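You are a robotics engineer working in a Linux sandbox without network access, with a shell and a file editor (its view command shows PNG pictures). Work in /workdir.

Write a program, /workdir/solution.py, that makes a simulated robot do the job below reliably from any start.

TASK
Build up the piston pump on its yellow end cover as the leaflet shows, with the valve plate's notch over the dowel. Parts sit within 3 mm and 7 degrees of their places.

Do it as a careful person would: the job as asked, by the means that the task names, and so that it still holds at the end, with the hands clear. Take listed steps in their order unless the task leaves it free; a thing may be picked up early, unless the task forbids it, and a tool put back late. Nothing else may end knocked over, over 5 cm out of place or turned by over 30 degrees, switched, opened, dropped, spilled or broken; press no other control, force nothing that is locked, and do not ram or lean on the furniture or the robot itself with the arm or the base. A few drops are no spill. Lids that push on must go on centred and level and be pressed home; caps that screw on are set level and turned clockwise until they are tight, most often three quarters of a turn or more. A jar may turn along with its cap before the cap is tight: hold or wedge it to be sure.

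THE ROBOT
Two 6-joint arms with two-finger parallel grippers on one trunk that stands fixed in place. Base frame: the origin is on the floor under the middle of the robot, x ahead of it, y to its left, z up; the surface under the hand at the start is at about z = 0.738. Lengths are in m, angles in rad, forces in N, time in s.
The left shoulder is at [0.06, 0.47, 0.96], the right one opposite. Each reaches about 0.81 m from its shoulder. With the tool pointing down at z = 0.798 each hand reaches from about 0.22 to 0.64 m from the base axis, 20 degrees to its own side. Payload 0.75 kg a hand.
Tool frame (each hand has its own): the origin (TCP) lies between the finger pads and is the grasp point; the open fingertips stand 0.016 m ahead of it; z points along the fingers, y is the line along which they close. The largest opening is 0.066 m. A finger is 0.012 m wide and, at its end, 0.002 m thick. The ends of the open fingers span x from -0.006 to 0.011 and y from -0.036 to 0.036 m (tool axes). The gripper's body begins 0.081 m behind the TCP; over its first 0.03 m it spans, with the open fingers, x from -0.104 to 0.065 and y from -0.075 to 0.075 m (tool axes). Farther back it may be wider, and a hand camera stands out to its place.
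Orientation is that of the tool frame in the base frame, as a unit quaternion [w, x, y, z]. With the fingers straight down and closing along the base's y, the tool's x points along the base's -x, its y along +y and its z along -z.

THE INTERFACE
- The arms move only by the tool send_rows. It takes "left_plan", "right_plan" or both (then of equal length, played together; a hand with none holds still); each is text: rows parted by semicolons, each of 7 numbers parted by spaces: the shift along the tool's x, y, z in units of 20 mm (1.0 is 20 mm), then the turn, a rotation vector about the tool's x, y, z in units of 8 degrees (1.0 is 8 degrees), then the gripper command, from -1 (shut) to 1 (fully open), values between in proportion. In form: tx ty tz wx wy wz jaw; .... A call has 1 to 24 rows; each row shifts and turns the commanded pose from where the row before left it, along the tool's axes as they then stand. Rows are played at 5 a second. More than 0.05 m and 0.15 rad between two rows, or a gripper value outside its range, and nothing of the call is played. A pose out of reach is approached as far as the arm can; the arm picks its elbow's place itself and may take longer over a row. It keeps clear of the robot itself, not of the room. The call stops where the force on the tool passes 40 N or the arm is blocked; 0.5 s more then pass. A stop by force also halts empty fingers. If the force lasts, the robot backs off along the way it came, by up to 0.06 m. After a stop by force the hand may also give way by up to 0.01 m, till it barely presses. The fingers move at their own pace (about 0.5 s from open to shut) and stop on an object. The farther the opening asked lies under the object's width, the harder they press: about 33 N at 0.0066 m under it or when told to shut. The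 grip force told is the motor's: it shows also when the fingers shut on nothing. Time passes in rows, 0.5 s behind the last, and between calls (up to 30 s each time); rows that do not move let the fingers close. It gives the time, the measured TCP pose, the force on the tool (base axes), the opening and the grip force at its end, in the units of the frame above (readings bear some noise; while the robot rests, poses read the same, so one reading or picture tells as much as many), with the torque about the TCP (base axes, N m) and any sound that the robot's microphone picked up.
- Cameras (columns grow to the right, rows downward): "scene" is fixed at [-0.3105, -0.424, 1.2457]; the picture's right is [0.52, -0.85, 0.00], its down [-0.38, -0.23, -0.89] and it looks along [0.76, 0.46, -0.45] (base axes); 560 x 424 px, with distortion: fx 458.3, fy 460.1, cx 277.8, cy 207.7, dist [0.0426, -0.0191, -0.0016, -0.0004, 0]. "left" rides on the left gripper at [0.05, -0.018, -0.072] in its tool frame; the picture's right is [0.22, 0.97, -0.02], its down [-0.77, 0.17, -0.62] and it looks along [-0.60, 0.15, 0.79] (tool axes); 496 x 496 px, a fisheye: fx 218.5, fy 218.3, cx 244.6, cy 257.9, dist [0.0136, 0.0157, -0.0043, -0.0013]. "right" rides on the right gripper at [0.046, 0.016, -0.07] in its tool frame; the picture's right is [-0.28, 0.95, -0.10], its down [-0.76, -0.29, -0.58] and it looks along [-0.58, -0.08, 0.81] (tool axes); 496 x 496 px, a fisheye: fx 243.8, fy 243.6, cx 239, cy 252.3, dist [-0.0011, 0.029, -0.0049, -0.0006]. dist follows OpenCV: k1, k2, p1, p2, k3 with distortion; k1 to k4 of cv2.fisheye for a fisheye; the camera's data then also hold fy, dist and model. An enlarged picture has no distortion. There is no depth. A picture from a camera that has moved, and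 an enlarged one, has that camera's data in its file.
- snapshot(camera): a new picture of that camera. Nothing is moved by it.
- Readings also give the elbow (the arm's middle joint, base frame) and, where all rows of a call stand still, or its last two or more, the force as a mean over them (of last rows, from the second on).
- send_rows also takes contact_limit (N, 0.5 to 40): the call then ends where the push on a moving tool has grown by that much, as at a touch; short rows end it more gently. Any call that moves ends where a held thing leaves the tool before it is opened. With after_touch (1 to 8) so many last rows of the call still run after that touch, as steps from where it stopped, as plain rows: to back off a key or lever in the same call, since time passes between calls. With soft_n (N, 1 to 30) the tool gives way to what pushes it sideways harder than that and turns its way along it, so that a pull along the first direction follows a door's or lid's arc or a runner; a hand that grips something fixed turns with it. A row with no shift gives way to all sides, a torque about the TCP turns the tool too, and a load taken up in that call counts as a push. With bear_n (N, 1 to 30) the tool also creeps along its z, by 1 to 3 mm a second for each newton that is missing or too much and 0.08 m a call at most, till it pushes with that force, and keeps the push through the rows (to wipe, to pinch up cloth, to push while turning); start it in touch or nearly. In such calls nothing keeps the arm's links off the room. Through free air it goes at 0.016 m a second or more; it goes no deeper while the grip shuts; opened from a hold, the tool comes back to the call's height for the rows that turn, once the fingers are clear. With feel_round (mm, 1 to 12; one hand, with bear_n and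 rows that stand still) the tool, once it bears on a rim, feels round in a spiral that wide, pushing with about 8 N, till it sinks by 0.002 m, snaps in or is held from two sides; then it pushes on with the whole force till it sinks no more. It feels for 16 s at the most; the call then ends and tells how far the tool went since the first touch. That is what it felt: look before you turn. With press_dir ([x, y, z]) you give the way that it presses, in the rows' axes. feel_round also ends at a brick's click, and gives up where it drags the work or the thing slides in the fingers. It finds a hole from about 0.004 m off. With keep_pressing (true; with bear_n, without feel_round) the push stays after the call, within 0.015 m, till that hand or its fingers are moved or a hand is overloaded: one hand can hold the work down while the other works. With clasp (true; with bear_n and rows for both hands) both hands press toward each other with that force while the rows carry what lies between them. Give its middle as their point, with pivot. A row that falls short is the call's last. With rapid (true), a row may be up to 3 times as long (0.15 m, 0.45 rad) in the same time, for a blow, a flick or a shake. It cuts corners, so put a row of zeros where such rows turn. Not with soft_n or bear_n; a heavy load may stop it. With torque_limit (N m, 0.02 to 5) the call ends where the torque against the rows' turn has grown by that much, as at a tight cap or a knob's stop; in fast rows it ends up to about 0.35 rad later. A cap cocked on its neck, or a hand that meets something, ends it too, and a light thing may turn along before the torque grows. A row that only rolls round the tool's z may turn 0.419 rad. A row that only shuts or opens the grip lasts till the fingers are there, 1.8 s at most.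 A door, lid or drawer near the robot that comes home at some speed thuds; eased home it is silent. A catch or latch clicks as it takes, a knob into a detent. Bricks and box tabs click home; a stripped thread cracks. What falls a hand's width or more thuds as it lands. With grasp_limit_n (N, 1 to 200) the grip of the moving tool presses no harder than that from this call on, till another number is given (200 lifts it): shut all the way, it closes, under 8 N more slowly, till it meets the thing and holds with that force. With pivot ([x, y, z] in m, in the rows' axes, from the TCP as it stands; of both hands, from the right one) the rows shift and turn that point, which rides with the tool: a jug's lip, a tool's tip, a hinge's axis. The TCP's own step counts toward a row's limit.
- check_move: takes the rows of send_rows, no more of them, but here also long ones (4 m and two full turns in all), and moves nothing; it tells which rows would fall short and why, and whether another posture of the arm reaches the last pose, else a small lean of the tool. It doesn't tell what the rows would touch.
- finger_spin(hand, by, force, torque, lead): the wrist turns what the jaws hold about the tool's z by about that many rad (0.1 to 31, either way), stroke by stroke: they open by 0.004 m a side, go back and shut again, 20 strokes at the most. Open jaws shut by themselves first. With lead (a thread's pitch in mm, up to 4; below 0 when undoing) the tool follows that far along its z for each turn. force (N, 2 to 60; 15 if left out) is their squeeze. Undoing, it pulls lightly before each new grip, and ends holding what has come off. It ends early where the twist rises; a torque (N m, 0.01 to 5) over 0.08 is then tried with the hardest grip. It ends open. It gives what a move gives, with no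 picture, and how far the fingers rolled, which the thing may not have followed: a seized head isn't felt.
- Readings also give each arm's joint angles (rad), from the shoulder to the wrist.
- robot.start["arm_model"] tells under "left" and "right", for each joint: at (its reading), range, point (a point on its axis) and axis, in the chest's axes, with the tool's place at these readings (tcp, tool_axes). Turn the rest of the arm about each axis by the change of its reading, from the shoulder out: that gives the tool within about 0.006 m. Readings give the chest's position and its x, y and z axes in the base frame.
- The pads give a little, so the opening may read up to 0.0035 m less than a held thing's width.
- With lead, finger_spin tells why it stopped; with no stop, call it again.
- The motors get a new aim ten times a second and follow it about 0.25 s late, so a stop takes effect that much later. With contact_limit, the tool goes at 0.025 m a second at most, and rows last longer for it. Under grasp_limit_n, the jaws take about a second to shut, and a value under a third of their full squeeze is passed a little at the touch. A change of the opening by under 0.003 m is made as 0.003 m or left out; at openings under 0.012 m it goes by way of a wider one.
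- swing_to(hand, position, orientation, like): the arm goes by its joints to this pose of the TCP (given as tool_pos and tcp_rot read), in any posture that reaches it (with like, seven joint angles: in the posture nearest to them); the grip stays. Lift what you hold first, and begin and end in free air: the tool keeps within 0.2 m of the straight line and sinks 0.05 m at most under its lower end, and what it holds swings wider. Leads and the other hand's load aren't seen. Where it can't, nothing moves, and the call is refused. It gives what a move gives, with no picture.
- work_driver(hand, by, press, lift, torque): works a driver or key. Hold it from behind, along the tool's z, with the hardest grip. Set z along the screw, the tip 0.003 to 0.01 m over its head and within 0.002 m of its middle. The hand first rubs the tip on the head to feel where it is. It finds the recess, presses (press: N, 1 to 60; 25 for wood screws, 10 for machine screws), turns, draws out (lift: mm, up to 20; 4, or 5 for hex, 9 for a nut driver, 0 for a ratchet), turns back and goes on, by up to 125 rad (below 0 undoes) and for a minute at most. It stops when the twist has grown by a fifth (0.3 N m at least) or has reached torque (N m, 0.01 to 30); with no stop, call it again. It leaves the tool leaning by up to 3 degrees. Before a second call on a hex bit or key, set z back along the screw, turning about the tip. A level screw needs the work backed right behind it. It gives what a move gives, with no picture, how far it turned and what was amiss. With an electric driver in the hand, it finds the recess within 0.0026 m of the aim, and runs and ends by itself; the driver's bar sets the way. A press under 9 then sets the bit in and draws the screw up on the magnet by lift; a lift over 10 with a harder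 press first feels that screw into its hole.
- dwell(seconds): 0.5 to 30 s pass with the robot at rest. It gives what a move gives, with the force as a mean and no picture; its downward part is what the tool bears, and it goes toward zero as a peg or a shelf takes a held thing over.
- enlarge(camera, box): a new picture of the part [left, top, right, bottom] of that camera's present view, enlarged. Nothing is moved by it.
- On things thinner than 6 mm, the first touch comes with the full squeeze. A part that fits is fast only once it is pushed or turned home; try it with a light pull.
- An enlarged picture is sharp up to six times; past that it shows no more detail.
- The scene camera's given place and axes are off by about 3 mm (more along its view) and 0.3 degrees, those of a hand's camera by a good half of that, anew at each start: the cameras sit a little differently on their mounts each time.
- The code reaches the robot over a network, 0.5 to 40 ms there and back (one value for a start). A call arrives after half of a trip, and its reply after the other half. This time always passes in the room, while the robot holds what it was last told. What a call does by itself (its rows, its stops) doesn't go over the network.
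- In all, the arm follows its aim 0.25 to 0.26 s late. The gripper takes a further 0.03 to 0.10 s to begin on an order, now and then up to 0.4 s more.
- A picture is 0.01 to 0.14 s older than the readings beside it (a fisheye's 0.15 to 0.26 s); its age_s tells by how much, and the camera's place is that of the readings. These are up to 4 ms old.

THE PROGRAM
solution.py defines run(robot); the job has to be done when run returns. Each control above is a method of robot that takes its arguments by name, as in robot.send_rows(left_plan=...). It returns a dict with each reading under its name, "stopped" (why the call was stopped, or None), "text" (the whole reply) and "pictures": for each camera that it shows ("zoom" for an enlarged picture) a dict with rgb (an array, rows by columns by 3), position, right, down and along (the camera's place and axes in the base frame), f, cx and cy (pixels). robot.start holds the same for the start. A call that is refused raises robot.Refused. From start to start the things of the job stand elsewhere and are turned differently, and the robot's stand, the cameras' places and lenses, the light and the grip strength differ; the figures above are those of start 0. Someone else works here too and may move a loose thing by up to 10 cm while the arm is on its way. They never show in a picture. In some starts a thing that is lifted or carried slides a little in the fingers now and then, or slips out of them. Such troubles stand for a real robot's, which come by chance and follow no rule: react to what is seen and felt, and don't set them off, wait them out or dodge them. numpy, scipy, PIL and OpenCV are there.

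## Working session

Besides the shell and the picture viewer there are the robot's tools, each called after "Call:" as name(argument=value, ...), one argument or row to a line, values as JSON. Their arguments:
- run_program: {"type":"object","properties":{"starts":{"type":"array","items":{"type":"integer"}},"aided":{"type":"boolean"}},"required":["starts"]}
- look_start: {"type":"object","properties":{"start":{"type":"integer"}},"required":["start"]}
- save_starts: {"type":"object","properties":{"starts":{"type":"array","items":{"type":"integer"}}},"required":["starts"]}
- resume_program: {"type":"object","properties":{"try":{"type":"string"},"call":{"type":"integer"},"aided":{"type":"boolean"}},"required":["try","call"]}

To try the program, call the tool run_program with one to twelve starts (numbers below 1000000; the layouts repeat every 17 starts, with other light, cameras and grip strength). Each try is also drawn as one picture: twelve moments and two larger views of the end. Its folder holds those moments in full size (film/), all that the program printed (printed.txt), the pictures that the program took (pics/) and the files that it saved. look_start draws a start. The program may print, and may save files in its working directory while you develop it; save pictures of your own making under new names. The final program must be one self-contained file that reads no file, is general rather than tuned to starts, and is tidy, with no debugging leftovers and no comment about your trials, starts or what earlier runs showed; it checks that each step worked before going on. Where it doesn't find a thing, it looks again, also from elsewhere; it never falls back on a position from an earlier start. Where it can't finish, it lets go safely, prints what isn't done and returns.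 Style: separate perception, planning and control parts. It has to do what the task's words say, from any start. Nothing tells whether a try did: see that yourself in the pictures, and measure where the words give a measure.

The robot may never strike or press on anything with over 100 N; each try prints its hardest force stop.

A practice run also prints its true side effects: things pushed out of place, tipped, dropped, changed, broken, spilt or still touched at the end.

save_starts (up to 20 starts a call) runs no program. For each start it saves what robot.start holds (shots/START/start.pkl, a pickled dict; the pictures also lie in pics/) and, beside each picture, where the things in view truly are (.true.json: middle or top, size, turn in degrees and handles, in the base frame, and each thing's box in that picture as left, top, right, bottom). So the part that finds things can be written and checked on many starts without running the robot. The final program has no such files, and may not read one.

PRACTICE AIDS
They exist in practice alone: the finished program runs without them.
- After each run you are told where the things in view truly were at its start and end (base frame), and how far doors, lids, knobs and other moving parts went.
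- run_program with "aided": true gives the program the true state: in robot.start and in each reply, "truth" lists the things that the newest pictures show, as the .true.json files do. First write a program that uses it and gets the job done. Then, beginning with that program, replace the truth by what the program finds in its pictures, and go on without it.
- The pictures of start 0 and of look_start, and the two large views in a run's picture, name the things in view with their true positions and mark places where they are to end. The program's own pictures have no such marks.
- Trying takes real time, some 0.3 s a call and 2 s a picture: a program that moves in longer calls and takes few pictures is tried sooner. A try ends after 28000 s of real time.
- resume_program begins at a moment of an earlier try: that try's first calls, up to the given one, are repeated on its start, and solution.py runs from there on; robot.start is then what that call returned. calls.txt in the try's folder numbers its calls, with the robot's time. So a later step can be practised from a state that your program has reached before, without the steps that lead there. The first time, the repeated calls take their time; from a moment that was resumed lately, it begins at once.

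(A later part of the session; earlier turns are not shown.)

```bash
cd /workdir && cat src/40_bench.py
```

```text
# ------------------------------------------------------------------------------------------------
# Perception: what stands on the bench
# ------------------------------------------------------------------------------------------------

PROFILE_FIT, GOOD_FIT, SURE_FIT, CERTAIN_FIT = 0.33, 0.5, 0.6, 0.72
FAINT_MATCH, LIKELY_MATCH = 0.3, 0.42


@dataclass(eq=False)
class Thing:
    kind: Kind
    pose: np.ndarray
    level: float = None     # height of its top over the table, if it stands upright on something known
    fitted: bool = False
    mark: Landmark = None

    @property
    def top(self):
        return self.pose[:3, 3]

    @property
    def on_pedestal(self):
        return abs((self.level or 0) - self.kind.height - BOARD_SIZE[2] - ON_PEDESTAL) < MM

    @property
    def solid(self):
        if self.kind is COVER:
            return Solid(self.pose, COVER.height, half=(0.064, 0.056))
        return Solid(self.pose, self.kind.height, self.kind.radius)


class Bench:
    """The robot's knowledge of the parts, kept up to date by looking at them."""

    def __init__(self, calibration):
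        self.calibration = calibration
        self.chart = Chart()
        self.things = []
        self.last_seen = {}
        self.fixtures = []
        self.standing_hand = []

    def all(self, kind, fitted=None):
        return [t for t in self.things if t.kind is kind and fitted in (None, t.fitted)]

    def lacks(self, kind):
        return len(self.all(kind)) < ORDER.count(kind)

    def lose(self, thing):
        """Notes that a thing is no longer where it was."""
        self.things.remove(thing)
        self.last_seen[thing.kind] = thing.top

    def lost_near(self, kind, place):
        return self.lacks(kind) and kind in self.last_seen and norm((self.last_seen[kind] - place)[:2]) < 0.04

    def solids(self, without=None):
        table = Solid(upright(self.calibration.table * UP), 0.2, 2.0)
        return [table, *self.fixtures, *self.standing_hand, *(t.solid for t in self.things if t is not without)]

    def heights_round(self, thing, place):
        """The heights of all that would be under a part at that place, or close beside it."""
        solids = [*self.fixtures[:2], *(t.solid for t in self.things if t is not thing)]
        return [self.calibration.table, *(s.pose[2, 3] for s in solids if s.aside(place) < thing.kind.radius + 6 * MM)]

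    def bedded(self, profile, pose):
        """The pose in which a slender part lies there, on what is under its middle or under its ends."""
        solids = [self.solids()[0], *self.fixtures[:2], self.all(COVER)[0].solid]
        tip, middle, top = (max(s.pose[2, 3] for s in solids if s.aside(apply(pose, (x * profile.radius, 0, 0))) < 0)
                            for x in (-0.9, 0, 0.9))
        tip, top = (middle, middle) if middle >= max(tip, top) else (tip, top)
        slope = profile.slope + np.arcsin((top - tip) / (2 * profile.radius))
        return make_pose(rot_z(np.arctan2(pose[1, 0], pose[0, 0])) @ rot_y(-slope),
                         [*pose[:2, 3], (tip + top) / 2 + profile.height])

    def view(self, arm, kind, pose, reach):
        """An enlarged view of a part near a pose, with the held part and taller neighbours masked."""
        view = arm.zoom(pose, kind.radius + reach, kind.relief)
        if view:
            to_camera = inverse(self.calibration.camera(view.stance))
            mirrored = 1.5 * MM if kind is SPRING else 0.0
            for thing in self.things:
                top = arm.tool @ arm.hold if thing is arm.held else thing.pose
                above = top[2, 3] - pose[2, 3]
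                if above > 3 * MM and thing.kind is not COVER and level_distance(top, pose) < 0.15:
                    view.hide_cylinder(to_camera @ top, thing.kind.radius + mirrored, min(thing.kind.height, above))
        return view

    def measure(self, arm, kind, pose, reach, yaws=None, lifts=(0.0,), tilt=LEVEL):
        """A good fit of a part near that pose, or None."""
        view = self.view(arm, kind, pose, reach)
        if view is None:
            return None
        guess = inverse(self.calibration.camera(view.stance)) @ pose
        fit = locate(view, kind, guess, reach, all_yaws(kind, 4 * DEG) if yaws is None else yaws, lifts, tilt)
        return fit if fit and fit.quality > GOOD_FIT else None

    def pose_of(self, fit, guess=None, spread=None):
        """A fit's pose in the base frame, blended with a guess if one is given."""
        camera = self.calibration.camera(fit.stance)
        return camera @ (fit.pose if guess is None else fit.blend(inverse(camera) @ guess, spread))

    def level_of(self, thing, fit):
        """How badly a fit agrees with the likeliest support at its place, and the top's height on that one."""
        kind, table, place = thing.kind, self.calibration.table, self.pose_of(fit)[:3, 3]
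        feet = [(0.0, max((kind.radius - 3 * MM - solid.aside(place) for solid in self.fixtures[:2]), default=0))]
        for solid, berth in zip(self.fixtures, (ON_PEDESTAL, IN_RACK)):
            feet += [(solid.height + rise, solid.aside(place)) for rise in {0, berth * (kind.berth == berth)}]
        feet += [(other.top[2] - table, 0) for other in self.things
                 if other.kind.wide and other is not thing and other.solid.aside(place) < 0]
        doubt = (0.0032 + 0.12 * MM / kind.radius) * norm(fit.pose[:3, 3]) + 0.2 * MM
        return min((np.hypot((table + foot + kind.height - place[2]) / doubt, np.clip(conflict / (4 * MM), 0, 3)),
                    foot + kind.height) for foot, conflict in feet)

    def record(self, thing, fit, stays=1.2 * MM):
        """Takes in a fit of an upright thing; farther off than `stays`, it has been moved."""
        seen, mark = self.pose_of(fit), thing.mark
        spread = spread_of(0.05, 0.3 * MM, 0.15 * DEG, 0.2)
        guess = upright([*seen[:2, 3], self.calibration.table + thing.level], yaw_of(seen))
        seen = self.pose_of(fit, guess, spread) if stays < 0.01 else seen
        if (mark is None or abs(mark.level - thing.level) > MM or level_distance(seen, mark.pose) > stays
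                or abs(wrap(yaw_of(seen) - mark.state[3])) * thing.kind.radius > stays):
            thing.mark = Landmark(np.append(seen[:3, 3], yaw_of(seen)), thing.level)
        self.calibration.add(fit, thing.mark)
        thing.pose = self.pose_of(fit, thing.mark.pose, spread)

    def record_loose(self, thing, fit):
        """Takes in a fit of a loose thing, which may lie askew or on something unknown."""
        disagreement, thing.level = self.level_of(thing, fit)
        if disagreement > 4 or tilt_of(self.pose_of(fit)) > 3 * DEG:
            thing.pose, thing.level, thing.mark = self.pose_of(fit), None, None
        else:
            self.record(thing, fit, stays=4 * MM)

    def observe(self, arm, thing, reach=8 * MM):
        """Looks at a thing again; tells whether it is there."""
        kind, before = thing.kind, thing.pose
        if kind.slender and lies(before):
            return self.observe_lying(arm, thing)
        fit = self.measure(arm, kind, before, reach) if thing.level else None
        if not thing.fitted and (fit is None or fit.quality < CERTAIN_FIT):
            other = self.measure(arm, kind, before, reach, lifts=(-8 * MM, 0, 8 * MM),
                                 tilt=ASKEW if kind.wide else LEVEL)
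            if fit is None or other and other.quality > fit.quality + 0.15:
                fit = other
        if fit:
            (self.record if thing.fitted else self.record_loose)(thing, fit)
        if kind is COVER and level_distance(thing.pose, before) > 2 * MM:
            self.carry([part for part in self.things if part.fitted and part is not thing], before, thing.pose)
        return fit is not None

    def observe_lying(self, arm, thing):
        """Looks at a slender part that has fallen over; tells whether it is there."""
        profile, reach = PROFILES[thing.kind], 0.012
        place = self.bedded(profile, thing.pose @ inverse(profile.to_part))
        if (view := self.view(arm, profile, place, reach)) is None:
            return False
        camera = self.calibration.camera(view.stance)
        guess = inverse(camera) @ place
        fit = locate(view, profile, guess, reach, np.arange(-24, 25, 2) * DEG, (0.0,), 2 * DEG)
        if fit is None or fit.quality < PROFILE_FIT:
            return False
        score, pose = right_way_round(view, profile, fit.blend(guess, spread_of(0.05, 0.1 * MM, 0.1 * DEG, 0.5)))
        thing.pose = camera @ pose @ profile.to_part
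        return score > 0.75

    def observe_rotor(self, arm):
        """Looks at the fitted retainer together with the pistons in it; tells whether it is there."""
        retainer, count = self.all(RETAINER)[0], len(self.all(PISTON, fitted=True))
        guess = shifted(retainer.pose, (PISTON.seated - RETAINER.seated) * UP)
        yaws = np.arange(-24, 25, 3) * DEG
        fit = (self.measure(arm, ROTORS[count], guess, 6 * MM, yaws)
               or self.measure(arm, ROTORS[count], guess, 0.014, yaws, tilt=ASKEW))
        if fit:
            seen = self.pose_of(fit, guess, spread_of(0.05, 0.3 * MM, 0.15 * DEG, 0.5))
            self.set_rotor(upright([*seen[:2, 3], retainer.top[2]], yaw_of(seen)))
        return fit is not None

    def set_rotor(self, pose):
        """Gives the fitted retainer a new pose; the pistons in it go along."""
        retainer = self.all(RETAINER)[0]
        self.carry([retainer, *self.all(PISTON, fitted=True)], retainer.pose, pose)

    @staticmethod
    def carry(things, before, after):
        """Lets upright things go along with the motion from one upright pose to another."""
        for thing in things:
            pose = after @ inverse(before) @ thing.pose
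            thing.pose, thing.mark = upright(pose[:3, 3], yaw_of(pose)), None

    def find_over(self, arm, thing, seat, highest):
        """Looks for a part on its seat and up to that far straight over it; tells whether it is there."""
        before = thing.pose
        for tilt in (LEVEL, ASKEW) if thing.kind.wide else (LEVEL,):
            for height in np.arange(0, highest + 4 * MM, 7 * MM):
                thing.pose = shifted(seat, height * UP)
                fit = self.measure(arm, thing.kind, thing.pose, 4 * MM + height / 20, lifts=(0, 3.5 * MM), tilt=tilt)
                if fit:
                    thing.pose = self.pose_of(fit, upright(thing.top, yaw_of(self.pose_of(fit))),
                                              spread_of(0.8 * MM + height / 15, 0.02, tilt, 0.5))
                    return True
        thing.pose = before
        return False

    def observe_held(self, arm):
        """Measures how the held part sits in the fingers; tells whether it was seen."""
        kind, mount = arm.held.kind, self.calibration.mount(arm.hand)
        top_shows = (inverse(arm.hold) @ mount)[2, 3] > 0.03
        if not top_shows or (view := arm.zoom(arm.tool @ arm.hold, kind.radius + 7 * MM, kind.relief)) is None:
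            return False
        yaws = np.arange(-20, 21, 4) * DEG if kind.symmetry else [0.0]
        for slides in np.array([(0, -4), (-8, -12), (4, -16)]) * MM:
            fit = locate(view, kind, inverse(mount) @ arm.hold, 7 * MM, yaws, slides,
                         (0.3 if kind.slender else 4) * DEG)
            if fit and fit.quality > GOOD_FIT:
                arm.hold = mount @ fit.pose
                return True
        return False

    def observe_swing(self, arm, watcher):
        """Measures from the side, with the other hand's camera, how a piston has swung in the fingers."""
        axis, head = arm.hold[:3, 2], arm.hold[:3, 3]
        hanging = (arm.tool @ make_pose(rot_y(np.arctan2(-axis[2], axis[0])), head)
                   @ upright((-HELD_PISTON.radius, 0, 0)))
        view = watcher.zoom(hanging @ upright(0.012 * UP), HELD_PISTON.radius + 6 * MM, 0.024)
        fit = view and locate_swung(view, inverse(self.calibration.camera(view.stance)) @ hanging)
        if fit and fit.quality > GOOD_FIT:
            turn = np.cross(axis, (inverse(arm.tool) @ self.pose_of(fit))[:3, 0])
            arm.hold = to_pose(np.append(head, turn)) @ make_pose(arm.hold[:3, :3])

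    def survey(self, arm):
        """A plain picture, which also goes into the chart."""
        view = arm.snapshot()
        self.chart.add(view, self.calibration.camera(view.stance), self.calibration.table)
        return view

    def scan(self, arm, kinds, least_match):
        """Adds the parts of those kinds that are under the hand's camera and are not yet known."""
        view = self.survey(arm)
        to_camera = inverse(self.calibration.camera(view.stance))
        for kind in kinds:
            for thing in self.things if kind not in self.last_seen else []:
                view.hide_cylinder(to_camera @ thing.pose, thing.kind.radius + MM, thing.kind.height)
            self._scan_standing(arm, view, kind, least_match)
            if kind.slender and self.lacks(kind) and (kind in self.last_seen or least_match < LIKELY_MATCH):
                self._scan_lying(arm, view, kind)

    def _candidates(self, view, kind, feet):
        camera, table = self.calibration.camera(view.stance), self.calibration.table
        planes = [inverse(camera) @ upright([*camera[:2, 3], table + foot + kind.height]) for foot in feet]
        return [each for plane in planes for each in candidates(view, kind, plane, 0.7 * (camera[2, 3] - table), 24)]

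    def _is_new(self, camera, point):
        """Whether the line of sight to a point passes clear of the tops of all known things."""
        ray = point - camera[:3, 3]
        return min(norm(np.cross(thing.top - point, ray)) for thing in self.things) > 0.012 * norm(ray)

    def _scan_standing(self, arm, view, kind, least_match):
        camera, tried, misses = self.calibration.camera(view.stance), [], 0
        for score, pose in sorted(self._candidates(view, kind, (3 * MM, 22 * MM)), key=lambda each: -each[0]):
            if score < least_match or misses == 7 or not self.lacks(kind):
                break
            place = camera @ pose
            sight = np.linspace(place[:3, 3] + 0.015 * UP, camera[:3, 3], 30)
            if (all(norm(np.cross(pose[:3, 3], ray)) > kind.radius for ray in tried)
                    and self._is_new(camera, place[:3, 3])
                    and view.shows(apply(pose, cylinder_points(kind.radius, 0, 1))).mean() > 0.8
                    and all(solid.distances(sight).min() > 0 for solid in self.solids())):
                tried.append(pose[:3, 3] / norm(pose[:3, 3]))
                misses += not self.identify(arm, kind, place)

    def _scan_lying(self, arm, view, kind):
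        camera, profile, found = self.calibration.camera(view.stance), PROFILES[kind], []
        for match, pose in self._candidates(view, profile, (0.0, COVER.height)):
            score, pose = right_way_round(view, profile, pose)
            found.append((match * score, Thing(kind, camera @ pose @ profile.to_part)))
        for score, thing in sorted(found, key=lambda each: -each[0])[:8]:
            if score > 0.19 and self.lacks(kind) and self._is_new(camera, thing.top) and self.observe_lying(arm, thing):
                self.things.append(thing)

    def identify(self, arm, kind, place):
        """Looks closely whether a part of that kind is near a pose, and adds it if so."""
        fallen = kind.wide and kind in self.last_seen
        lifts = self.calibration.table + np.array([0, 8, 17, 30]) * MM + kind.height - place[2, 3]
        fit = self.measure(arm, kind, place, 5 * MM, lifts=lifts, tilt=ASKEW if fallen else LEVEL)
        thing = Thing(kind, place)
        if fit and fit.quality > SURE_FIT and (self.level_of(thing, fit)[0] < 2.6
                                               or fallen and fit.quality > CERTAIN_FIT):
            self.things.append(thing)
            self.record_loose(thing, fit)
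        return thing in self.things
```

```bash
cd /workdir && cat src/50_planning.py src/55_pump.py
```

```text
# ------------------------------------------------------------------------------------------------
# Planning
# ------------------------------------------------------------------------------------------------

def box_points(x, y, z, spacing=15):
    """Points on the faces of a box whose limits are given in mm."""
    limits = np.array([x, y, z])
    ticks = [np.linspace(low, high, int((high - low) / spacing) + 2) for low, high in limits]
    points = np.array(list(itertools.product(*ticks)))
    return points[((points == limits[:, 0]) | (points == limits[:, 1])).any(1)] * MM


GRIPPER_BOXES = [((-30, 30), (-75, 75), (-100, -70)), ((-113, -57), (-23, 23), (-125, -95)),
                 ((40, 68), (-35, 35), (-92, -68))]
GRIPPER_BODY = np.vstack([box_points(*box) for box in GRIPPER_BOXES])
ROBOT_BODY = [Solid(upright((0, 0, 0.838)), 0.3, half=(0.176, 0.7)),
              *(Solid(upright((*chain.shoulder[:2], top)), top - 0.8, radius)
                for chain in CHAINS.values() for top, radius in ((0.877, 0.141), (1.1, 0.11)))]


def hand_points(opening):
    """Points on the surface of the hand, in the tool frame."""
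    backs = np.array([0, 2, 4, 7, 10, 14, 18, 24, 30, 38, 46, 56, 66, 76]) * MM
    sections = np.array([finger_section(back, opening, side) for back in backs for side in (-1, 1)])
    between = [share * sections + (1 - share) * sections[:, [1, 0, 3, 2]] for share in (1, 2 / 3)]
    return np.vstack([np.reshape(between, (-1, 3)), GRIPPER_BODY])


def hand_solids(tool):
    """A hand that stands wide open, as an obstacle for the other."""
    wrist = ((-35, 35), (-40, 40), (-240, -100))
    fingers = [(x, sorted(side * np.array(y)), z) for side in (-1, 1)
               for x, y, z in (((-6, 13), (29, 36), (-5, 16)), ((-30, 24), (29, 56), (-70, -5)))]
    solids = []
    for box in np.array([*GRIPPER_BOXES, wrist, *fingers]) * MM:
        size = box[:, 1] - box[:, 0]
        solids.append(Solid(tool @ upright([*box[:2].mean(1), box[2, 1]]), size[2], half=tuple(size[:2] / 2)))
    return solids


def clearance(tool, points, solids):
    """The room left round points of the tool frame; less of it counts far from the fingertips."""
    placed = apply(tool, points)
    doubt = 0.03 * norm(points - FINGER_END * UP, axis=1)
    return min((solid.distances(placed) - doubt).min() for solid in solids)


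def shortfall(margin, comfortable):
    """A cost that grows as a margin shrinks, and is endless once the margin is used up."""
    margin = np.asarray(margin) / comfortable
    return np.inf if margin.min() < 0 else float((np.maximum(1 - margin, 0)**2).sum())


def grip_pose(depth, heading, lean):
    """The tool pose, in a part's frame, whose fingers end at its axis and that deep under its top."""
    rotation = tool_rotation(heading, lean)
    corners = finger_section(0.0, 0.0, 1)[:2] @ rotation.T
    share = np.clip(0.5 - 0.7 * lean, 0.1, 0.9)
    beyond = np.interp(lean / DEG, [-45, 0, 48, 60], [-1.5 * MM, 0, 0, 4 * MM])
    pad = (1 - share) * corners[0] + share * corners[1] - beyond * direction(heading)
    return make_pose(rotation, -np.array([pad[0], pad[1], corners[:, 2].min() + depth]))


@dataclass
class Station:
    """A place where the fingers close or open on a part, and what they need there."""

    pose: np.ndarray      # the part's
    depth: float
    opening: float
    rise: float           # the hand comes and goes straight over this height
    solids: list
    load: float = 0.0

    def __post_init__(self):
        self.top = self.pose[:3, 3]
        self.solids = [solid for solid in self.solids if solid.distances(self.top[None])[0] < 0.2]
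        self.points = hand_points(self.opening)

    def grip(self, heading, lean, height=0.0):
        """The tool pose that far over the grip.

        The lean is reckoned from the part's axis. A part that lies is taken along it, whatever the heading.
        """
        if not lies(self.pose):
            return shifted(with_yaw(self.pose, 0) @ grip_pose(self.depth, heading, lean), height * UP)
        axis, way = self.pose[:3, 2], np.sign(lean)
        tool = grip_pose(6.5 * MM, np.arctan2(way * axis[1], way * axis[0]), lean - way * TURN / 4)
        return shifted(tool, self.top - (self.depth - 6 * MM) * axis + height * UP)


@dataclass
class Plan:
    hand: str
    lean: float
    pick_heading: float
    place_heading: float
    cost: float


class Planner:
    """Chooses grips and paths."""

    LOWER = np.array([-2.6, -1.7, 0.5, -2.6, 0.25, -2.97])
    UPPER = np.array([2.6, 1.18, 2.95, 2.6, 2.12, 2.97])
    COMFORT = np.array([[0.2, 0.1, 0.8, 0.5, 0.25, 0.12], [0.2, 0.1, 0.3, 0.5, 0.25, 0.12]])
    SPINS = np.arange(5, 360, 10) * DEG
    LEANS = np.array([0, 10, 20, 27, 33, 39, 44, 49, 55]) * DEG
    LIKED_LEAN = 30 * DEG
    LONGEST_SPAN = 0.597
    WRIST_RADIUS = 0.048
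    LIFTING_TORQUE = 10.9    # the most under which a shoulder still rises
    OPEN_HAND = hand_points(FULL_OPENING)

    def __init__(self, calibration):
        self.calibration = calibration
        self.tried_plans = []    # for the part that is being fitted

    def distrust(self, hand, pick_heading):
        """A cost for grips like those that have been tried in vain more than once."""
        alike = sum(plan.hand == hand and abs(wrap(plan.pick_heading - pick_heading)) < 25 * DEG
                    for plan in self.tried_plans)
        return max(alike - 1, 0)

    def strain(self, hand, tool):
        """A cost for nearing the joints' limits or the robot's own body."""
        joints = self.calibration.joints(hand, tool)
        cost = shortfall([joints - self.LOWER, self.UPPER - joints], self.COMFORT)
        if np.isfinite(cost) and tool[0, 3] < 0.43:
            points = apply(CHAINS[hand].forward(joints), np.vstack([-Chain.HAND * UP, self.OPEN_HAND]))
            room = np.min([part.distances(points) for part in ROBOT_BODY], axis=0)
            cost += shortfall(min(room[0] - self.WRIST_RADIUS, room.min()) - 8 * MM, 0.015)
        return cost

    def overload(self, hand, tool, load):
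        """By how much torque the shoulder would be too weak to lift that load."""
        torques = CHAINS[hand].weight_torques(self.calibration.joints(hand, tool, load), load)
        return max(torques[1] - self.LIFTING_TORQUE, 0)

    def station_cost(self, hand, station, heading, lean):
        tool = station.grip(heading, lean)
        cost = self.strain(hand, shifted(tool, station.rise * UP))
        if np.isfinite(cost):
            cost += self.strain(hand, tool) + 1.5 * self.overload(hand, tool, station.load)
        if np.isfinite(cost):
            cost += 3 * shortfall(clearance(tool, station.points, station.solids) + 1.5 * MM, 9 * MM)
        return cost

    def can_reach(self, hand, station):
        """Whether that hand has an easy grip at a station."""
        bearing = CHAINS[hand].bearing(station.top)
        return any(self.station_cost(hand, station, bearing + spin, lean) < 2
                   for lean, spin in itertools.product(self.LEANS[3:7], self.SPINS))

    def leans(self, pick, place):
        """The leans from a part's axis that serve at both stations, each with a cost."""
        if not lies(pick.pose):
            return [(lean, 5 * (lean - self.LIKED_LEAN)**2) for lean in self.LEANS]
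        return [(lean + way * TURN / 4, 5 * (lean - self.LIKED_LEAN)**2)
                for lean in self.LEANS for way in ((-1, 1) if lies(place.pose) else (-1,))]

    def spins(self, hand, station, lean):
        """The headings that a hand can choose from at a station, reckoned from the arm's bearing."""
        if lies(station.pose):
            return [(heading_of(station.grip(0, lean)) - CHAINS[hand].bearing(station.top)) % TURN]
        return self.SPINS

    def plan(self, pick, place, hands, symmetry):
        """The best way to take a part from one station to another, or None.

        With a symmetry, the part has to end with the second station's yaw or one that comes to the same.
        """
        found, turn = [], yaw_of(place.pose) - yaw_of(pick.pose)
        for hand, (lean, lean_cost) in itertools.product(hands, self.leans(pick, place)):
            if lies(pick.pose) and not np.isfinite(self.station_cost(hand, pick, 0, lean)):
                continue
            pick_bearing, place_bearing = (CHAINS[hand].bearing(station.top) for station in (pick, place))
            starts = {}
            for end_spin in self.spins(hand, place, lean):
                heading = place_bearing + end_spin
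                end_cost = self.station_cost(hand, place, heading, lean)
                if not np.isfinite(end_cost):
                    continue
                spins = self.spins(hand, pick, lean) if not symmetry else (
                    heading - turn - pick_bearing + np.arange(symmetry) * TURN / symmetry) % TURN
                for spin in spins:
                    if spin not in starts:
                        starts[spin] = (self.station_cost(hand, pick, pick_bearing + spin, lean)
                                        + self.distrust(hand, pick_bearing + spin))
                    cost = (starts[spin] + end_cost + lean_cost + 0.15 * abs(spin - end_spin)
                            + 0.1 * abs(wrap(end_spin)))
                    if np.isfinite(cost):
                        found.append(Plan(hand, lean, pick_bearing + spin, heading, cost))
        for plan in sorted(found, key=lambda plan: plan.cost)[:60]:
            poses = self.sweep(plan.hand, pick.grip(plan.pick_heading, plan.lean, pick.rise),
                               place.grip(plan.place_heading, plan.lean, place.rise))
            if all(np.isfinite(self.strain(plan.hand, tool)) for tool in poses):
                return plan
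        return None

    def drag(self, hand, start, load, points, solids):
        """Poses that slide a load, the way with most room, to where the shoulder can lift it."""
        inward = CHAINS[hand].bearing(start[:3, 3]) + np.pi
        options = []
        for angle in np.arange(-60, 61, 20) * DEG:
            poses = [start]
            while self.overload(hand, poses[-1], load + 0.02) and len(poses) < 40:
                poses.append(shifted(poses[-1], 4 * MM * direction(inward + angle)))
            room = min(clearance(tool, points, solids) for tool in poses[len(poses) // 4:])
            options.append((min(room, 0.015) - 0.2 * MM * len(poses), poses))
        return max(options, key=lambda option: option[0])[1]

    def steadying_grip(self, hand, station, stroke):
        """The heading and lean of a low grip that can turn a part clockwise by a stroke, ending there."""
        bearing = CHAINS[hand].bearing(station.top)

        def cost(grip):
            heading, lean = grip
            return (sum(self.station_cost(hand, station, heading + back, lean) for back in (0, stroke / 2, stroke))
                    + 2 * (heading - bearing) - 3 * lean)

        best = min(itertools.product(bearing - np.arange(30, 56, 5) * DEG, np.arange(52, 70, 4) * DEG), key=cost)
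        return best if np.isfinite(cost(best)) else None

    def viewpoint(self, hand, eye, solids, spin=0.35, lean=35 * DEG):
        """A tool pose that puts the camera at the eye, as near that spin and lean as may be."""
        offset = self.calibration.mount(hand)[:3, 3]
        bearing = CHAINS[hand].bearing(eye)
        options = itertools.product(np.arange(0, 0.2, 0.02), [spin % TURN, *self.SPINS], [lean, *self.LEANS])
        for back, turn, slant in sorted(options, key=lambda o: 12 * o[0] + abs(o[1] - spin % TURN)
                                        + 2.5 * abs(o[2] - lean)):
            rotation = tool_rotation(bearing + turn, slant)
            tool = make_pose(rotation, eye - back * direction(bearing) - rotation @ offset)
            if self.strain(hand, tool) < 0.6 and clearance(tool, self.OPEN_HAND, solids) > 0.02:
                return tool
        return None

    def within_reach(self, hand, tool):
        """The pose, drawn toward the shoulder as far as the arm's length calls for."""
        bearing, distance, height = CHAINS[hand].wrist(tool)
        excess = distance - np.sqrt(self.LONGEST_SPAN**2 - height**2)
        return shifted(tool, -max(excess, 0) * direction(bearing))

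    def within_bend(self, hand, tool):
        """The pose, tipped about the fingers as far as the wrist's limit calls for."""
        for _ in range(4):
            joints = self.calibration.joints(hand, tool)
            if (excess := joints[4] - self.UPPER[4]) <= 0:
                break
            tipping = to_pose([0, 0, 0, *(-excess * CHAINS[hand].screws(joints)[3:, 4])])
            tool = make_pose((tipping @ tool)[:3, :3], tool[:3, 3])
        return tool

    @staticmethod
    def sweep(hand, start, end):
        """Poses that swing the hand round the shoulder, well clear of it, and keep what it holds upright."""
        chain = CHAINS[hand]
        ends, slants, nearest = [], [], 0.28
        for tool in (start, end):
            wrist = chain.wrist(tool)
            roll = chain.side * chain.solve(tool)[5]
            spin = np.pi - roll + wrap(heading_of(tool) - wrist[0] - np.pi + roll)
            ends.append(np.append(wrist, spin))
            slants.append(make_pose(rot_z(-heading_of(tool)) @ tool[:3, :3]))
            nearest = min(nearest, (tool[:3, 3] - chain.shoulder) @ direction(wrist[0]))
        change, slant = ends[1] - ends[0], to_motion(inverse(slants[0]) @ slants[1])
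        length = norm(change * [0.6, 1, 1, 0.25]) + 0.25 * norm(slant)
        poses = []
        for share in np.linspace(0, 1, int(length / 0.02) + 2):
            bearing, distance, height, spin = ends[0] + share * change
            rotation = rot_z(bearing + spin) @ (slants[0] @ to_pose(share * slant))[:3, :3]
            distance = max(distance, nearest - chain.HAND * rotation[:, 2] @ direction(bearing))
            wrist = chain.shoulder + distance * direction(bearing) + height * UP
            poses.append(make_pose(rotation, wrist + chain.HAND * rotation[:, 2]))
        return poses

    def route(self, hand, start, end, points, solids):
        """Legs from start to end: up, across as low as is safe, and down."""
        best_room, legs = -np.inf, None
        if level_distance(start, end) > 0.06:
            solids = [*solids, *ROBOT_BODY, Solid(upright((self.calibration.table + 0.05) * UP), 0.2, 2.0)]
        for cruise in min(start[2, 3], end[2, 3]) + np.arange(0, 0.3, 0.015):
            first, last = (self.within_reach(hand, shifted(tool, (cruise - tool[2, 3]) * UP))
                           if cruise > tool[2, 3] + 3 * MM else tool for tool in (start, end))
            across = [self.within_bend(hand, tool) for tool in self.sweep(hand, first, last)]
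            wanted = min(0.018, 0.005 + 0.002 * len(across))
            room = np.inf
            for tool in across:
                room = min(room, clearance(tool, points, solids))
                if room <= best_room:
                    break
            if room > best_room:
                best_room = room
                legs = [leg for leg in (straight(start, first), across, straight(last, end)) if leg]
            if room > wanted:
                break
        return legs


def straight(start, end):
    """Poses on the straight way between two poses; none if they are the same."""
    motion = to_motion(inverse(start) @ end)
    if norm(motion) < 1e-9:
        return []
    count = int(max(norm(motion[:3]) / 0.01, norm(motion[3:]) / 0.08)) + 2
    return [start @ to_pose(share * motion) for share in np.linspace(0, 1, count)]


class Pump:
    """Where the parts belong, given those that are fitted so far."""

    BEARING_DEPTH = 11 * MM    # the shaft has some play, and leans about a point that far under the cover's face

    def __init__(self, bench):
        self.bench = bench

    def part(self, kind):
        return self.bench.all(kind, fitted=True)[0]

    def to_do(self):
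        """The kinds of the parts that are still to be fitted, in their order."""
        return ORDER[sum(thing.fitted for thing in self.bench.things if thing.kind is not COVER):]

    def guides(self, kind):
        """The fitted parts that a part has to be lined up with."""
        kinds = {VALVE: [], SHAFT: [], RETAINER: [SHAFT, BARREL], PISTON: []}.get(kind, [SHAFT])
        return [self.part(other) for other in (COVER, *kinds)]

    def seat(self, kind):
        """The pose in which the next part of that kind belongs."""
        cover = self.part(COVER)
        if kind is PISTON:
            position = apply(self.part(RETAINER).pose, BORES[len(self.bench.all(PISTON, fitted=True))])
        elif kind in (VALVE, SHAFT):
            position = cover.top
        else:
            share = (self.mouth(kind) + self.BEARING_DEPTH) / (SHAFT.seated + self.BEARING_DEPTH)
            position = cover.top + share * (self.part(SHAFT).top - cover.top)
        yaw = yaw_of(self.part(BARREL).pose if kind is RETAINER else cover.pose)
        return upright([*position[:2], cover.top[2] + kind.seated], yaw)

    def height_of(self, thing):
        """How far a part that comes next is over its seat."""
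        return thing.top[2] - self.seat(thing.kind)[2, 3]

    def occupant(self, kind):
        """The part of that kind that rests over the next seat and does not count as fitted, or None."""
        return next((thing for thing in self.bench.all(kind, fitted=False)
                     if level_distance(thing.pose, self.seat(kind)) < 9 * MM and not lies(thing.pose)), None)

    def is_started(self, thing):
        """Whether a part is a piston whose tip has entered the barrel."""
        tip = PISTON.seated - PISTON.height
        return thing.kind is PISTON and tip + self.height_of(thing) < BARREL.seated - 5 * MM

    def is_home(self, thing):
        kind, seat = thing.kind, self.seat(thing.kind)
        if kind is VALVE and (abs(wrap(yaw_of(thing.pose) - yaw_of(seat))) > 6 * DEG
                              or level_distance(thing.pose, seat) > 1.5 * MM):
            return False
        return (self.height_of(thing) < {VALVE: 1.1, PISTON: 1.3, SPRING: 5}.get(kind, 2.6) * MM
                and tilt_of(thing.pose) < 6 * DEG)

    def accept(self, thing):
        """Counts a part that is home as fitted."""
        thing.pose = upright(thing.top - self.height_of(thing) * UP, yaw_of(thing.pose))
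        thing.level, thing.fitted = COVER.height + thing.kind.seated, True

    def finished_solids(self):
        cover = self.part(COVER).pose
        return [Solid(shifted(cover, kind.seated * UP), kind.seated, kind.radius) for kind in (SHAFT, THRUST)]

    @staticmethod
    def leeway(kind):
        """How well a part has to be lined up before it is lowered."""
        return {VALVE: 1.0, BARREL: 2.0, RETAINER: 0.9, PISTON: 1.2}.get(kind, 1.3) * MM

    @staticmethod
    def mouth(kind):
        """How high over the cover's face a part first meets what guides it."""
        return {VALVE: 6 * MM, SHAFT: 3.5 * MM, RETAINER: GUIDE.seated, PISTON: RETAINER.seated}.get(kind, SHAFT.seated)

    def entry(self, kind):
        """How far over its seat a part is then."""
        return self.mouth(kind) + kind.height - kind.seated

    @staticmethod
    def hover(kind):
        """How far over its seat a part has to be to move freely over the pump."""
        tallest = VALVE.seated if kind in (VALVE, SHAFT) else SHAFT.seated
        return tallest + 0.014 + kind.height - kind.seated

    @staticmethod
    def release(kind):
        """How far over its seat a part is let go; the fingers have no room between the pistons' heads."""
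        return 12 * MM if kind is PISTON else 0.0

    def station(self, kind):
        return Station(shifted(self.seat(kind), self.release(kind) * UP), kind.grip_depth,
                       min(2 * kind.radius + 8 * MM, FULL_OPENING), self.hover(kind) - self.release(kind),
                       self.bench.solids(self.occupant(kind)), kind.mass)
```

```bash
cd /workdir && cat src/60_control.py src/65_mover.py src/70_scout.py
```

```text
# ------------------------------------------------------------------------------------------------
# Control
# ------------------------------------------------------------------------------------------------

class Failed(Exception):
    """A step did not work."""


class Hopeless(Failed):
    """Trying again would not help."""


def read_tool(reply, hand):
    w, x, y, z = reply[hand + "_tcp_rot"]
    return make_pose(Rotation.from_quat([x, y, z, w]).as_matrix(), reply[hand + "_tool_pos"])


class Slack:
    """Learns how far each joint's aim has to lead it.

    The lead is a slow drift, a sag under weight, friction against the way it goes, and an
    offset that comes anew whenever the robot is asked for another orientation.
    """

    FRICTION = np.array([4.5, 13, 7, 1.5, 1.5, 1.5]) * 1e-3
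    OFFSET = np.array([2, 3, 4.5, 5, 5, 5]) * 1e-3
    NOISE = np.array([0.9, 2, 1.6, 1.5, 1.5, 1.5]) * 1e-3
    BLOCKED = 0.07    # a joint that lags by more has met something

    def __init__(self):
        self.terms = np.outer(self.FRICTION, [0, 0, 1, 0])
        self.covariance = np.array([np.diag([0.01, 0.004, 0.3 * f, 0])**2 for f in self.FRICTION])

    def lead(self, torques, ways):
        return self.terms[:, 0] + self.terms[:, 1] * torques + self.terms[:, 2] * ways + self.terms[:, 3]

    def renew_offset(self):
        self.terms[:, 3] = self.covariance[:, 3] = self.covariance[:, :, 3] = 0
        self.covariance[:, 3, 3] = self.OFFSET**2

    def learn(self, leads, torques, ways, travel):
        if abs(leads - self.lead(torques, ways)).max() > self.BLOCKED:
            return
        for joint, (terms, covariance) in enumerate(zip(self.terms, self.covariance)):
            covariance[0, 0] += 0.004**2 * travel
            covariance[3, 3] += (0.5 * self.NOISE[joint])**2
            features = np.array([1, torques[joint], ways[joint], 1])
            surprise = leads[joint] - terms @ features
            if ways[joint]:
                gain = covariance @ features / (features @ covariance @ features + self.NOISE[joint]**2)
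                terms += gain * surprise
                covariance -= np.outer(gain, features @ covariance)
                terms[2] = max(terms[2], 0.2 * self.FRICTION[joint])
            else:
                terms[3] += surprise - np.clip(surprise, -terms[2], terms[2])


class Arm:
    """Moves one arm to true poses, works its gripper and takes its pictures."""

    ROW_SHIFT, ROW_TURN = 0.04, 0.13
    LEAST_MOVE = 0.0007
    IDLE_COST = np.array([150, 400, 200])
    STIFFNESS = np.array([210, 210, 200, 65, 70, 20])
    PRESS_GAIN = 550
    PRECISION = spread_of(0.25 * MM, 1.0 * MM, 0.7 * DEG, 1.0 * DEG)

    def __init__(self, robot, hand, calibration):
        self.robot, self.hand, self.calibration = robot, hand, calibration
        self.chain = CHAINS[hand]
        self.slack = Slack()
        self.jaw = 1.0
        self.held = None    # the thing in the fingers
        self.hold = None    # its pose in the tool frame
        self.lens = Lens(robot.start["pictures"][hand])
        self.partner = None
        self.forget_aim(robot.start)

    @property
    def load(self):
        return self.held.kind.mass if self.held else 0.0

    @property
    def stance(self):
        return Stance(self.hand, self.joints, self.load)

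    @property
    def tool(self):
        return self.calibration.tool(self.stance)

    @property
    def camera(self):
        return self.calibration.camera(self.stance)

    @property
    def foot(self):
        """The middle of the held part's lower end, in the tool frame."""
        return apply(self.hold, -self.held.kind.height * UP)

    @property
    def grips(self):
        """Whether the fingers stand as far apart as the held part is wide."""
        return -5.5 * MM < self.opening - 2 * self.held.kind.radius < 1.5 * MM

    def _read(self, reply):
        """Takes the joint angles that agree best with all of the rounded readings."""
        joints = np.delete(np.array(reply[self.hand + "_joint angles"], float), 2)
        back = inverse(self.chain.forward(joints))
        weights = np.array([10, 10, 10, 1, 1, 1])
        rows = np.vstack([adjoint(back) @ self.chain.screws(joints) * weights[:, None], np.eye(6)])
        wanted = np.append(to_motion(back @ read_tool(reply, self.hand)) * weights, np.zeros(6))
        self.joints = joints + np.linalg.lstsq(rows, wanted, rcond=None)[0]
        self.opening = reply[self.hand + "_width"]
        self.upward_force = reply[self.hand + "_ft_force"][2]

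    def _call(self, control, **arguments):
        try:
            return getattr(self.robot, control)(**arguments)
        except self.robot.Refused as refusal:
            raise Failed(str(refusal)) from refusal

    def _rows(self, start, end, jaw):
        motion = to_motion(inverse(self.chain.forward(start)) @ self.chain.forward(end))
        if norm(motion[:3]) > 0.049 or norm(motion[3:]) > 0.148:
            middle = (start + end) / 2
            return self._rows(start, middle, jaw) + self._rows(middle, end, jaw)
        return [" ".join(f"{v:.6f}" for v in (*motion[:3] / 0.02, *motion[3:] / (8 * DEG), jaw))]

    def _send(self, aims, jaws=None):
        """Plays one row for each set of joint aims."""
        rows = []
        for aim, jaw in zip(aims, [self.jaw] * len(aims) if jaws is None else jaws):
            aim = np.clip(self.aim + wrap(aim - self.aim), Chain.LOWER, Chain.UPPER)
            rows += self._rows(self.aim, aim, jaw)
            self.aim, self.jaw = aim, jaw
        for first in range(0, len(rows), 24):
            reply = self._call("send_rows", **{self.hand + "_plan": "; ".join(rows[first:first + 24])})
            self._read(reply)
            if reply["stopped"] or "out of reach" in reply["text"]:
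                for arm in (self, self.partner) if reply["stopped"] else (self,):
                    arm.forget_aim(reply)
                raise Failed(reply["stopped"] or "the arm cannot go there")

    def forget_aim(self, reply):
        """Notes that the aim is about where the arm is, as at the start and after a call that was cut short."""
        self._read(reply)
        self.aim, self.aim_known = self.joints, False

    def _restate_aim(self):
        """Gives the aim as a pose, as rows can only shift it."""
        pose = self.chain.forward(self.aim)
        x, y, z, w = Rotation.from_matrix(pose[:3, :3]).as_quat().tolist()
        self._read(self._call("swing_to", hand=self.hand, position=pose[:3, 3].tolist(), orientation=[w, x, y, z],
                              like=np.insert(self.aim, 2, 0.0).tolist()))
        self.aim_known = True

    def _lead(self, joints, ways):
        return self.slack.lead(self.chain.weight_torques(joints, self.load), ways)

    def _push_torques(self, joints, force):
        return self.chain.weight_torques(joints, force / 9.81) - self.chain.weight_torques(joints, 0)

    def _drive(self, aims, ways, free=True):
        """Plays the aims and, in free air, learns from where the joints end."""
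        before = self.joints
        self._send(aims)
        if free and self.aim_known:
            self.slack.learn(self.aim - self.joints, self.chain.weight_torques(self.joints, self.load),
                             ways * (abs(self.joints - before) > self.LEAST_MOVE), norm(self.joints - before))

    def _joints_for(self, tool):
        return self.calibration.joints(self.hand, tool, self.load)

    def follow(self, poses, speed=1.0):
        """Moves through the poses, starting and ending gently."""
        steps = [to_motion(inverse(a) @ b) for a, b in zip(poses, poses[1:])]
        rows = np.cumsum([0] + [max(norm(s[:3]) / self.ROW_SHIFT, norm(s[3:]) / self.ROW_TURN)
                                for s in steps]) / speed
        count = int(rows[-1]) + 3
        pace = np.minimum(np.minimum(np.arange(count), np.arange(count)[::-1]) + 1, 3)
        marks = np.append(0, np.cumsum(pace)) * rows[-1] / pace.sum()
        knots = np.unwrap([self._joints_for(tool) for tool in poses], axis=0)
        path = np.column_stack([np.interp(marks, rows, column) for column in knots.T])
        change = np.diff(path, axis=0)
        ways = np.sign(change) * (abs(change) > self.LEAST_MOVE)
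        self.slack.renew_offset()
        self._drive([joints + self._lead(joints, way) for joints, way in zip(path[1:], ways)], ways[-1])
        if not self.aim_known:
            self._restate_aim()

    def bear(self, poses, force):
        """Plays one row for each pose while the hand presses down with about that force."""
        aims = []
        for joints in map(self._joints_for, poses):
            torques = self._push_torques(joints, force)
            aims.append(joints + torques / self.STIFFNESS + self._lead(joints, np.clip(torques, -1, 1)))
        self._send(aims)

    def _best_shift(self, goal, point):
        """The shift of the aim that brings the point (in the tool frame) nearest to the goal.

        While one of the first three joints is held by friction, the wrist alone answers a shift,
        and tips the tool. Returns the shift, the way each joint goes, and the motion left over.
        """
        tool = self.tool
        wrist = apply(tool, -Chain.HAND * UP)
        screws = adjoint(upright(-wrist)) @ self.chain.screws(self._joints_for(tool))
        axes, carry = screws[3:, :3], screws[:3, :3]
        sliding = np.vstack([carry, np.zeros((3, 3))]) / self.PRECISION[:, None]
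        stuck = np.vstack([skew(apply(tool, point) - wrist) @ axes, -axes]) / self.PRECISION[:, None]
        wanted = np.append(-self.miss(goal, point), to_motion(goal @ inverse(tool))[3:]) / self.PRECISION
        low, high = ((self.joints + self._lead(self.joints, way) - self.aim)[:3] for way in (-1, 1))
        options = []
        for ways in map(np.array, itertools.product((-1, 0, 1), repeat=3)):
            change = np.where(ways > 0, high, low) * abs(ways)
            effect = np.vstack([np.where(ways, sliding, stuck), np.diag(np.where(ways, 1, self.IDLE_COST))])
            change += np.linalg.lstsq(effect, np.append(wanted - stuck @ change, np.zeros(3)), rcond=None)[0]
            idle = np.clip(change, low, high)
            left = wanted - sliding @ (change - idle) - stuck @ idle
            doubt = 0.2 * (sliding - stuck) * idle**2 / (high - low)
            moves = np.append(change - idle, -np.linalg.solve(screws[3:, 3:], axes @ change))
            options.append((left @ left + (doubt**2).sum(), carry @ change, np.sign(moves), left * self.PRECISION))
        return min(options, key=lambda option: option[0])[1:]

    def step(self, goal, point, free=True, push=0.0):
        """One short move toward a pose, keeping up a downward push; the aim is turned only if need be."""
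        if norm(self.miss(goal, point)[:2]) > 0.025:
            raise Failed("the arm does not follow")
        shift, ways, left = self._best_shift(goal, point)
        count = int(norm(self.miss(goal, point)) / (4 * MM if free else 2 * MM)) + 1
        shares = np.append(np.arange(1, count + 1) / count, 1)
        if norm(left[3:]) < 1.3 * DEG and abs(left[2]) < 2.5 * MM:
            aims = [self.chain.solve(shifted(self.chain.forward(self.aim), share * shift)) for share in shares]
        else:
            change = wrap(self._joints_for(goal) - self.joints)
            ways = np.sign(change)
            self.slack.renew_offset()
            lead = self._lead(self.joints, ways) + self._push_torques(self.joints, push) / self.STIFFNESS
            aims = [self.joints + share * change + lead for share in shares]
        self._drive(aims, ways, free)

    def placing(self, pose, heading, symmetry):
        """The tool pose that gives the held part a pose, with a heading near the given one."""
        turn = wrap(heading - heading_of(inverse(with_yaw(pose, 0)) @ pose @ inverse(self.hold)))
        if symmetry:
            turn -= wrap(turn, TURN / symmetry)
        return pose @ upright((0, 0, 0), turn) @ inverse(self.hold)

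    def miss(self, goal, point):
        return apply(self.tool, point) - apply(goal, point)

    def approach(self, goal, point, tolerance):
        """Comes down onto a pose in free air, and again from higher while the point ends too far aside."""
        for rise in np.array([0, 14, 14, 14, 14, 14]) * MM:
            if rise:
                self.step(shifted(goal, rise * UP), point)
            for height in np.array([36, 24, 14, 9, 5.5, 3, 1, 0]) * MM:
                if self.miss(goal, point)[2] > height + 0.7 * MM:
                    self.step(shifted(goal, height * UP), point)
                *aside, above = self.miss(goal, point)
                if above < 1.7 * MM and norm(aside) < tolerance:
                    return
                if above > height + 0.011:
                    raise Failed("something is in the way")
            tolerance *= 1.1

    def lower(self, goal, point, stride, force=6.0):
        """Goes down until the point is at the goal or something bears that force; returns the height left."""
        stalls, unloaded = 0, self.upward_force
        while (left := self.miss(goal, point)[2]) > 0.8 * MM:
            push = self.upward_force - unloaded
            if stalls > 5 or push > force + (0 if stalls > 1 else 8):
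                break
            drop = min(stride, 0.6 * left + 1.2 * MM, left + 0.3 * MM) + min(stalls, 2) * 1.5 * MM
            self.step(shifted(goal, (left - drop) * UP), point, False, max(push - 1, 0))
            stalls = stalls + 1 if left - self.miss(goal, point)[2] < 0.6 * MM else 0
        return left

    def press(self, goal, point, limit):
        """Pushes straight down, harder while the point lags, up to a force; returns the height left."""
        force, trim = 0.0, np.zeros(2)
        while (left := self.miss(goal, point)[2]) > 0 and force < limit:
            height = max(left - 5 * MM, -2.5 * MM)
            self.bear([shifted(goal, [*trim, height])], force)
            *aside, above = self.miss(goal, point)
            force = max(force + self.PRESS_GAIN * (above - height), 0)
            trim = 0.8 * trim - 0.7 * (aside - np.clip(aside, -0.8 * MM, 0.8 * MM))
        self.bear([self.tool] * 2, 0.0)
        return left

    def lift(self, height, point, gentle=0.0):
        """Goes straight up, in short corrected steps over the first, gentle part of the way."""
        start = self.tool
        for rise in np.linspace(0, gentle, int(gentle / 0.011) + 2)[1:] if gentle else []:
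            self.step(shifted(start, rise * UP), point, free=False)
        if height > gentle + 2 * MM:
            self.follow(straight(self.tool, shifted(start, height * UP)), 0.4)

    def settle(self):
        """Waits until the arm has stopped creeping."""
        for _ in range(4):
            before = self.tool
            self._send([self.aim])
            if norm(self.tool[:3, 3] - before[:3, 3]) < 0.35 * MM:
                return

    def set_opening(self, opening, rows=1):
        """Opens or closes the fingers over that many rows and waits for them."""
        jaw = float(np.clip(2 * opening / FULL_OPENING - 1, -1, 1))
        if abs(jaw - self.jaw) > 0.01:
            now = np.clip(2 * self.opening / FULL_OPENING - 1, -1, 1)
            jaws = [*np.linspace(now, jaw, rows + 1)[1:], jaw]
            self._send([self.aim] * len(jaws), jaws)

    def _view(self, picture, plane):
        tool = camera_pose(picture) @ inverse(self.calibration.nominal_mounts[self.hand])
        stance = Stance(self.hand, self.chain.solve(tool), self.load)
        return View(picture, stance, self.calibration.mount(self.hand), self.opening,
                    inverse(self.calibration.camera(stance)) @ plane)

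    def snapshot(self):
        picture = self._call("snapshot", camera=self.hand)["pictures"][self.hand]
        return self._view(picture, upright(self.calibration.table * UP))

    def zoom(self, pose, radius, depth):
        """An enlarged view of a disc and that depth under it; None if it is out of the picture."""
        local = inverse(self.camera) @ pose
        if local[2, 3] < np.cos(Lens.FIELD) * norm(local[:3, 3]):
            return None
        box = self.lens.box_round(apply(local, cylinder_points(radius, depth)))
        picture = self._call("enlarge", camera=self.hand, box=box)["pictures"]["zoom"]
        return self._view(picture, pose @ upright(-depth * UP))


class Mover:
    """Takes one arm at a time to places over the bench, while the other waits at its own side."""

    def __init__(self, robot, bench, planner):
        self.bench, self.planner = bench, planner
        self.arms = {hand: Arm(robot, hand, bench.calibration) for hand in SIDE}
        self.parked = set()
        for hand, arm in self.arms.items():
            arm.partner = self.arms[OTHER[hand]]

    def _go(self, arm, goal, speed=1.0):
        points = hand_points(arm.opening)
        if arm.held:
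            kind = arm.held.kind
            points = np.vstack([points, apply(arm.hold, cylinder_points(kind.radius, kind.height, 3))])
        for leg in self.planner.route(arm.hand, arm.tool, goal, points, self.bench.solids(arm.held)):
            arm.follow(leg, speed)

    def _viewpoint(self, arm, place, height, spin, lean):
        eye = np.array([*place[:2], self.bench.calibration.table + height])
        tool = self.planner.viewpoint(arm.hand, eye, self.bench.solids(), -spin * SIDE[arm.hand], lean)
        if tool is None:
            raise Failed("there is no place to look from")
        return tool

    def park(self, arm):
        if arm.hand not in self.parked:
            self._go(arm, self._viewpoint(arm, [0.40, -0.42 * SIDE[arm.hand]], 0.33, 0.35, 30 * DEG))
            self.parked.add(arm.hand)

    def travel(self, arm, goal, speed=1.0):
        self.park(self.arms[OTHER[arm.hand]])
        self.parked.discard(arm.hand)
        self._go(arm, goal, speed)

    def look_from(self, arm, place, height, spin=0.35, lean=25 * DEG):
        """Brings the empty hand's camera over a place, that high over the table."""
        self.travel(arm, self._viewpoint(arm, place, height, spin, lean))
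        arm.set_opening(FULL_OPENING)
        arm.settle()

    def nearest_arm(self, place):
        return self.arms["left" if place[1] > 0 else "right"]


# ------------------------------------------------------------------------------------------------
# The job
# ------------------------------------------------------------------------------------------------

class Scout:
    """Carries the hands' cameras over the bench to find things."""

    FIRST_ROUND = [(0.37, 0.12), (0.36, 0.35), (0.58, 0.37), (0.57, 0.14)]
    SECOND_ROUND = [(0.28, 0.23), (0.47, 0.25), (0.47, 0.48), (0.68, 0.27), (0.6, 0.03), (0.3, 0.03), (0.28, 0.45)]

    def __init__(self, bench, mover):
        self.bench, self.mover, self.calibration = bench, mover, bench.calibration

    def sight_cover(self, arm, guess, reach):
        """A view and a good fit of the cover, as seen by a hand that may be some degrees off."""
        view = self.bench.view(arm, COVER, guess, reach)
        fit = view and locate(view, COVER, inverse(self.calibration.camera(view.stance)) @ guess, reach,
                              all_yaws(COVER, 4 * DEG), (-0.014, 0.0, 0.014), 4 * DEG)
        return (view, fit) if fit and fit.quality > GOOD_FIT else (None, None)

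    def find_cover(self):
        for place in ((0.43, 0.02), (0.43, -0.04), (0.38, 0.2), (0.38, -0.2), (0.52, 0.12), (0.52, -0.12)):
            arm = self.mover.nearest_arm(place)
            self.mover.look_from(arm, place, 0.33, lean=22 * DEG)
            plane = upright([*arm.camera[:2, 3], self.calibration.table + COVER.height])
            for _, pose in candidates(arm.snapshot(), COVER, inverse(arm.camera) @ plane, 0.25, 4):
                _, fit = self.sight_cover(arm, arm.camera @ pose, 0.015)
                if fit:
                    cover = Thing(COVER, self.bench.pose_of(fit), COVER.height, fitted=True)
                    self.bench.record(cover, fit, stays=0.06)
                    return cover
        raise Hopeless("the end cover is nowhere to be seen")

    def calibrate(self, cover):
        """Looks at the cover from several sides with each hand, and finds its dowel."""
        dowel = []
        for arm in self.mover.arms.values():
            seen = 0
            for height, spin, lean in ((0.3, 0.3, 35), (0.25, 1.3, 15), (0.23, 2.6, 5),
                                       (0.23, 0.9, 40), (0.2, 0.3, 30)):
                self.mover.look_from(arm, cover.top, height if seen else 0.3, spin, lean * DEG)
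                reach = 0.025 if seen else 0.06
                view, fit = self.sight_cover(arm, cover.pose, reach)
                if fit:
                    self.bench.record(cover, fit, stays=reach)
                    dowel.append(dowel_scores(view, fit.pose))
                    seen += 1
            if seen < 3:
                raise Failed("the end cover cannot be made out")
        cover.pose = cover.pose @ upright((0, 0, 0), np.nanmedian(dowel, axis=0).argmax() * TURN / 4)

    def check_cover(self):
        """Looks whether the pump still stands in its place, and finds it again if not."""
        cover, *parts = [thing for thing in self.bench.things if thing.fitted]
        for arm in reversed(self.mover.arms.values()):
            self.mover.look_from(arm, cover.top, 0.27)
            if self.bench.observe(arm, cover):
                return
        found = self.find_cover().pose
        turn = wrap(yaw_of(found) - yaw_of(cover.pose), TURN / 4)
        self.bench.carry([cover, *parts], cover.pose, with_yaw(found, yaw_of(cover.pose) + turn))
        if not parts:
            self.calibrate(cover)

    def missing(self):
        return [kind for kind in MOST_DISTINCT_FIRST if self.bench.lacks(kind)]

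    def survey(self):
        """Finds the cover if need be, and the fixtures and all loose parts anew."""
        bench = self.bench
        if not bench.things:
            cover = self.find_cover()
            self.calibrate(cover)
            bench.things.append(cover)
        bench.chart = Chart()
        for place in self.both_sides(self.FIRST_ROUND[::-1], "right"):
            self.mover.look_from(self.mover.nearest_arm(place), place, 0.31, lean=20 * DEG)
            bench.survey(self.mover.nearest_arm(place))
        bench.things = [thing for thing in bench.things if thing.fitted]
        bench.fixtures = bench.chart.fixtures(self.calibration.table, bench.things[0].solid)
        self.search()

    @staticmethod
    def both_sides(places, first):
        return [(x, -y * SIDE[hand]) for hand in (first, OTHER[first]) for x, y in places]

    def comb(self, places, height, least_match=LIKELY_MATCH):
        """Looks down from one place after the other for as long as a part is missing."""
        for place in places:
            if self.missing():
                self.mover.look_from(self.mover.nearest_arm(place), place, height, lean=10 * DEG)
                self.bench.scan(self.mover.nearest_arm(place), self.missing(), least_match)

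    def search(self):
        """Looks for the missing parts, first where they were lost and then all over the bench."""
        for kind, place in self.bench.last_seen.items():
            if self.bench.lacks(kind):
                outward = direction(self.mover.nearest_arm(place).chain.bearing(place))
                self.comb([place + step * outward for step in (-0.03, -0.13, 0.08)], 0.26 + kind.height / 2)
        self.comb(self.both_sides(self.FIRST_ROUND, "left"), 0.3)
        self.comb([fixture.pose[:3, 3] for fixture in self.bench.fixtures[1::-1]], 0.35, FAINT_MATCH)
        self.comb(self.both_sides(self.SECOND_ROUND, "left"), 0.28, FAINT_MATCH)
        self.comb(self.both_sides(np.add(self.FIRST_ROUND, 0.05), "right"), 0.36, FAINT_MATCH)
```

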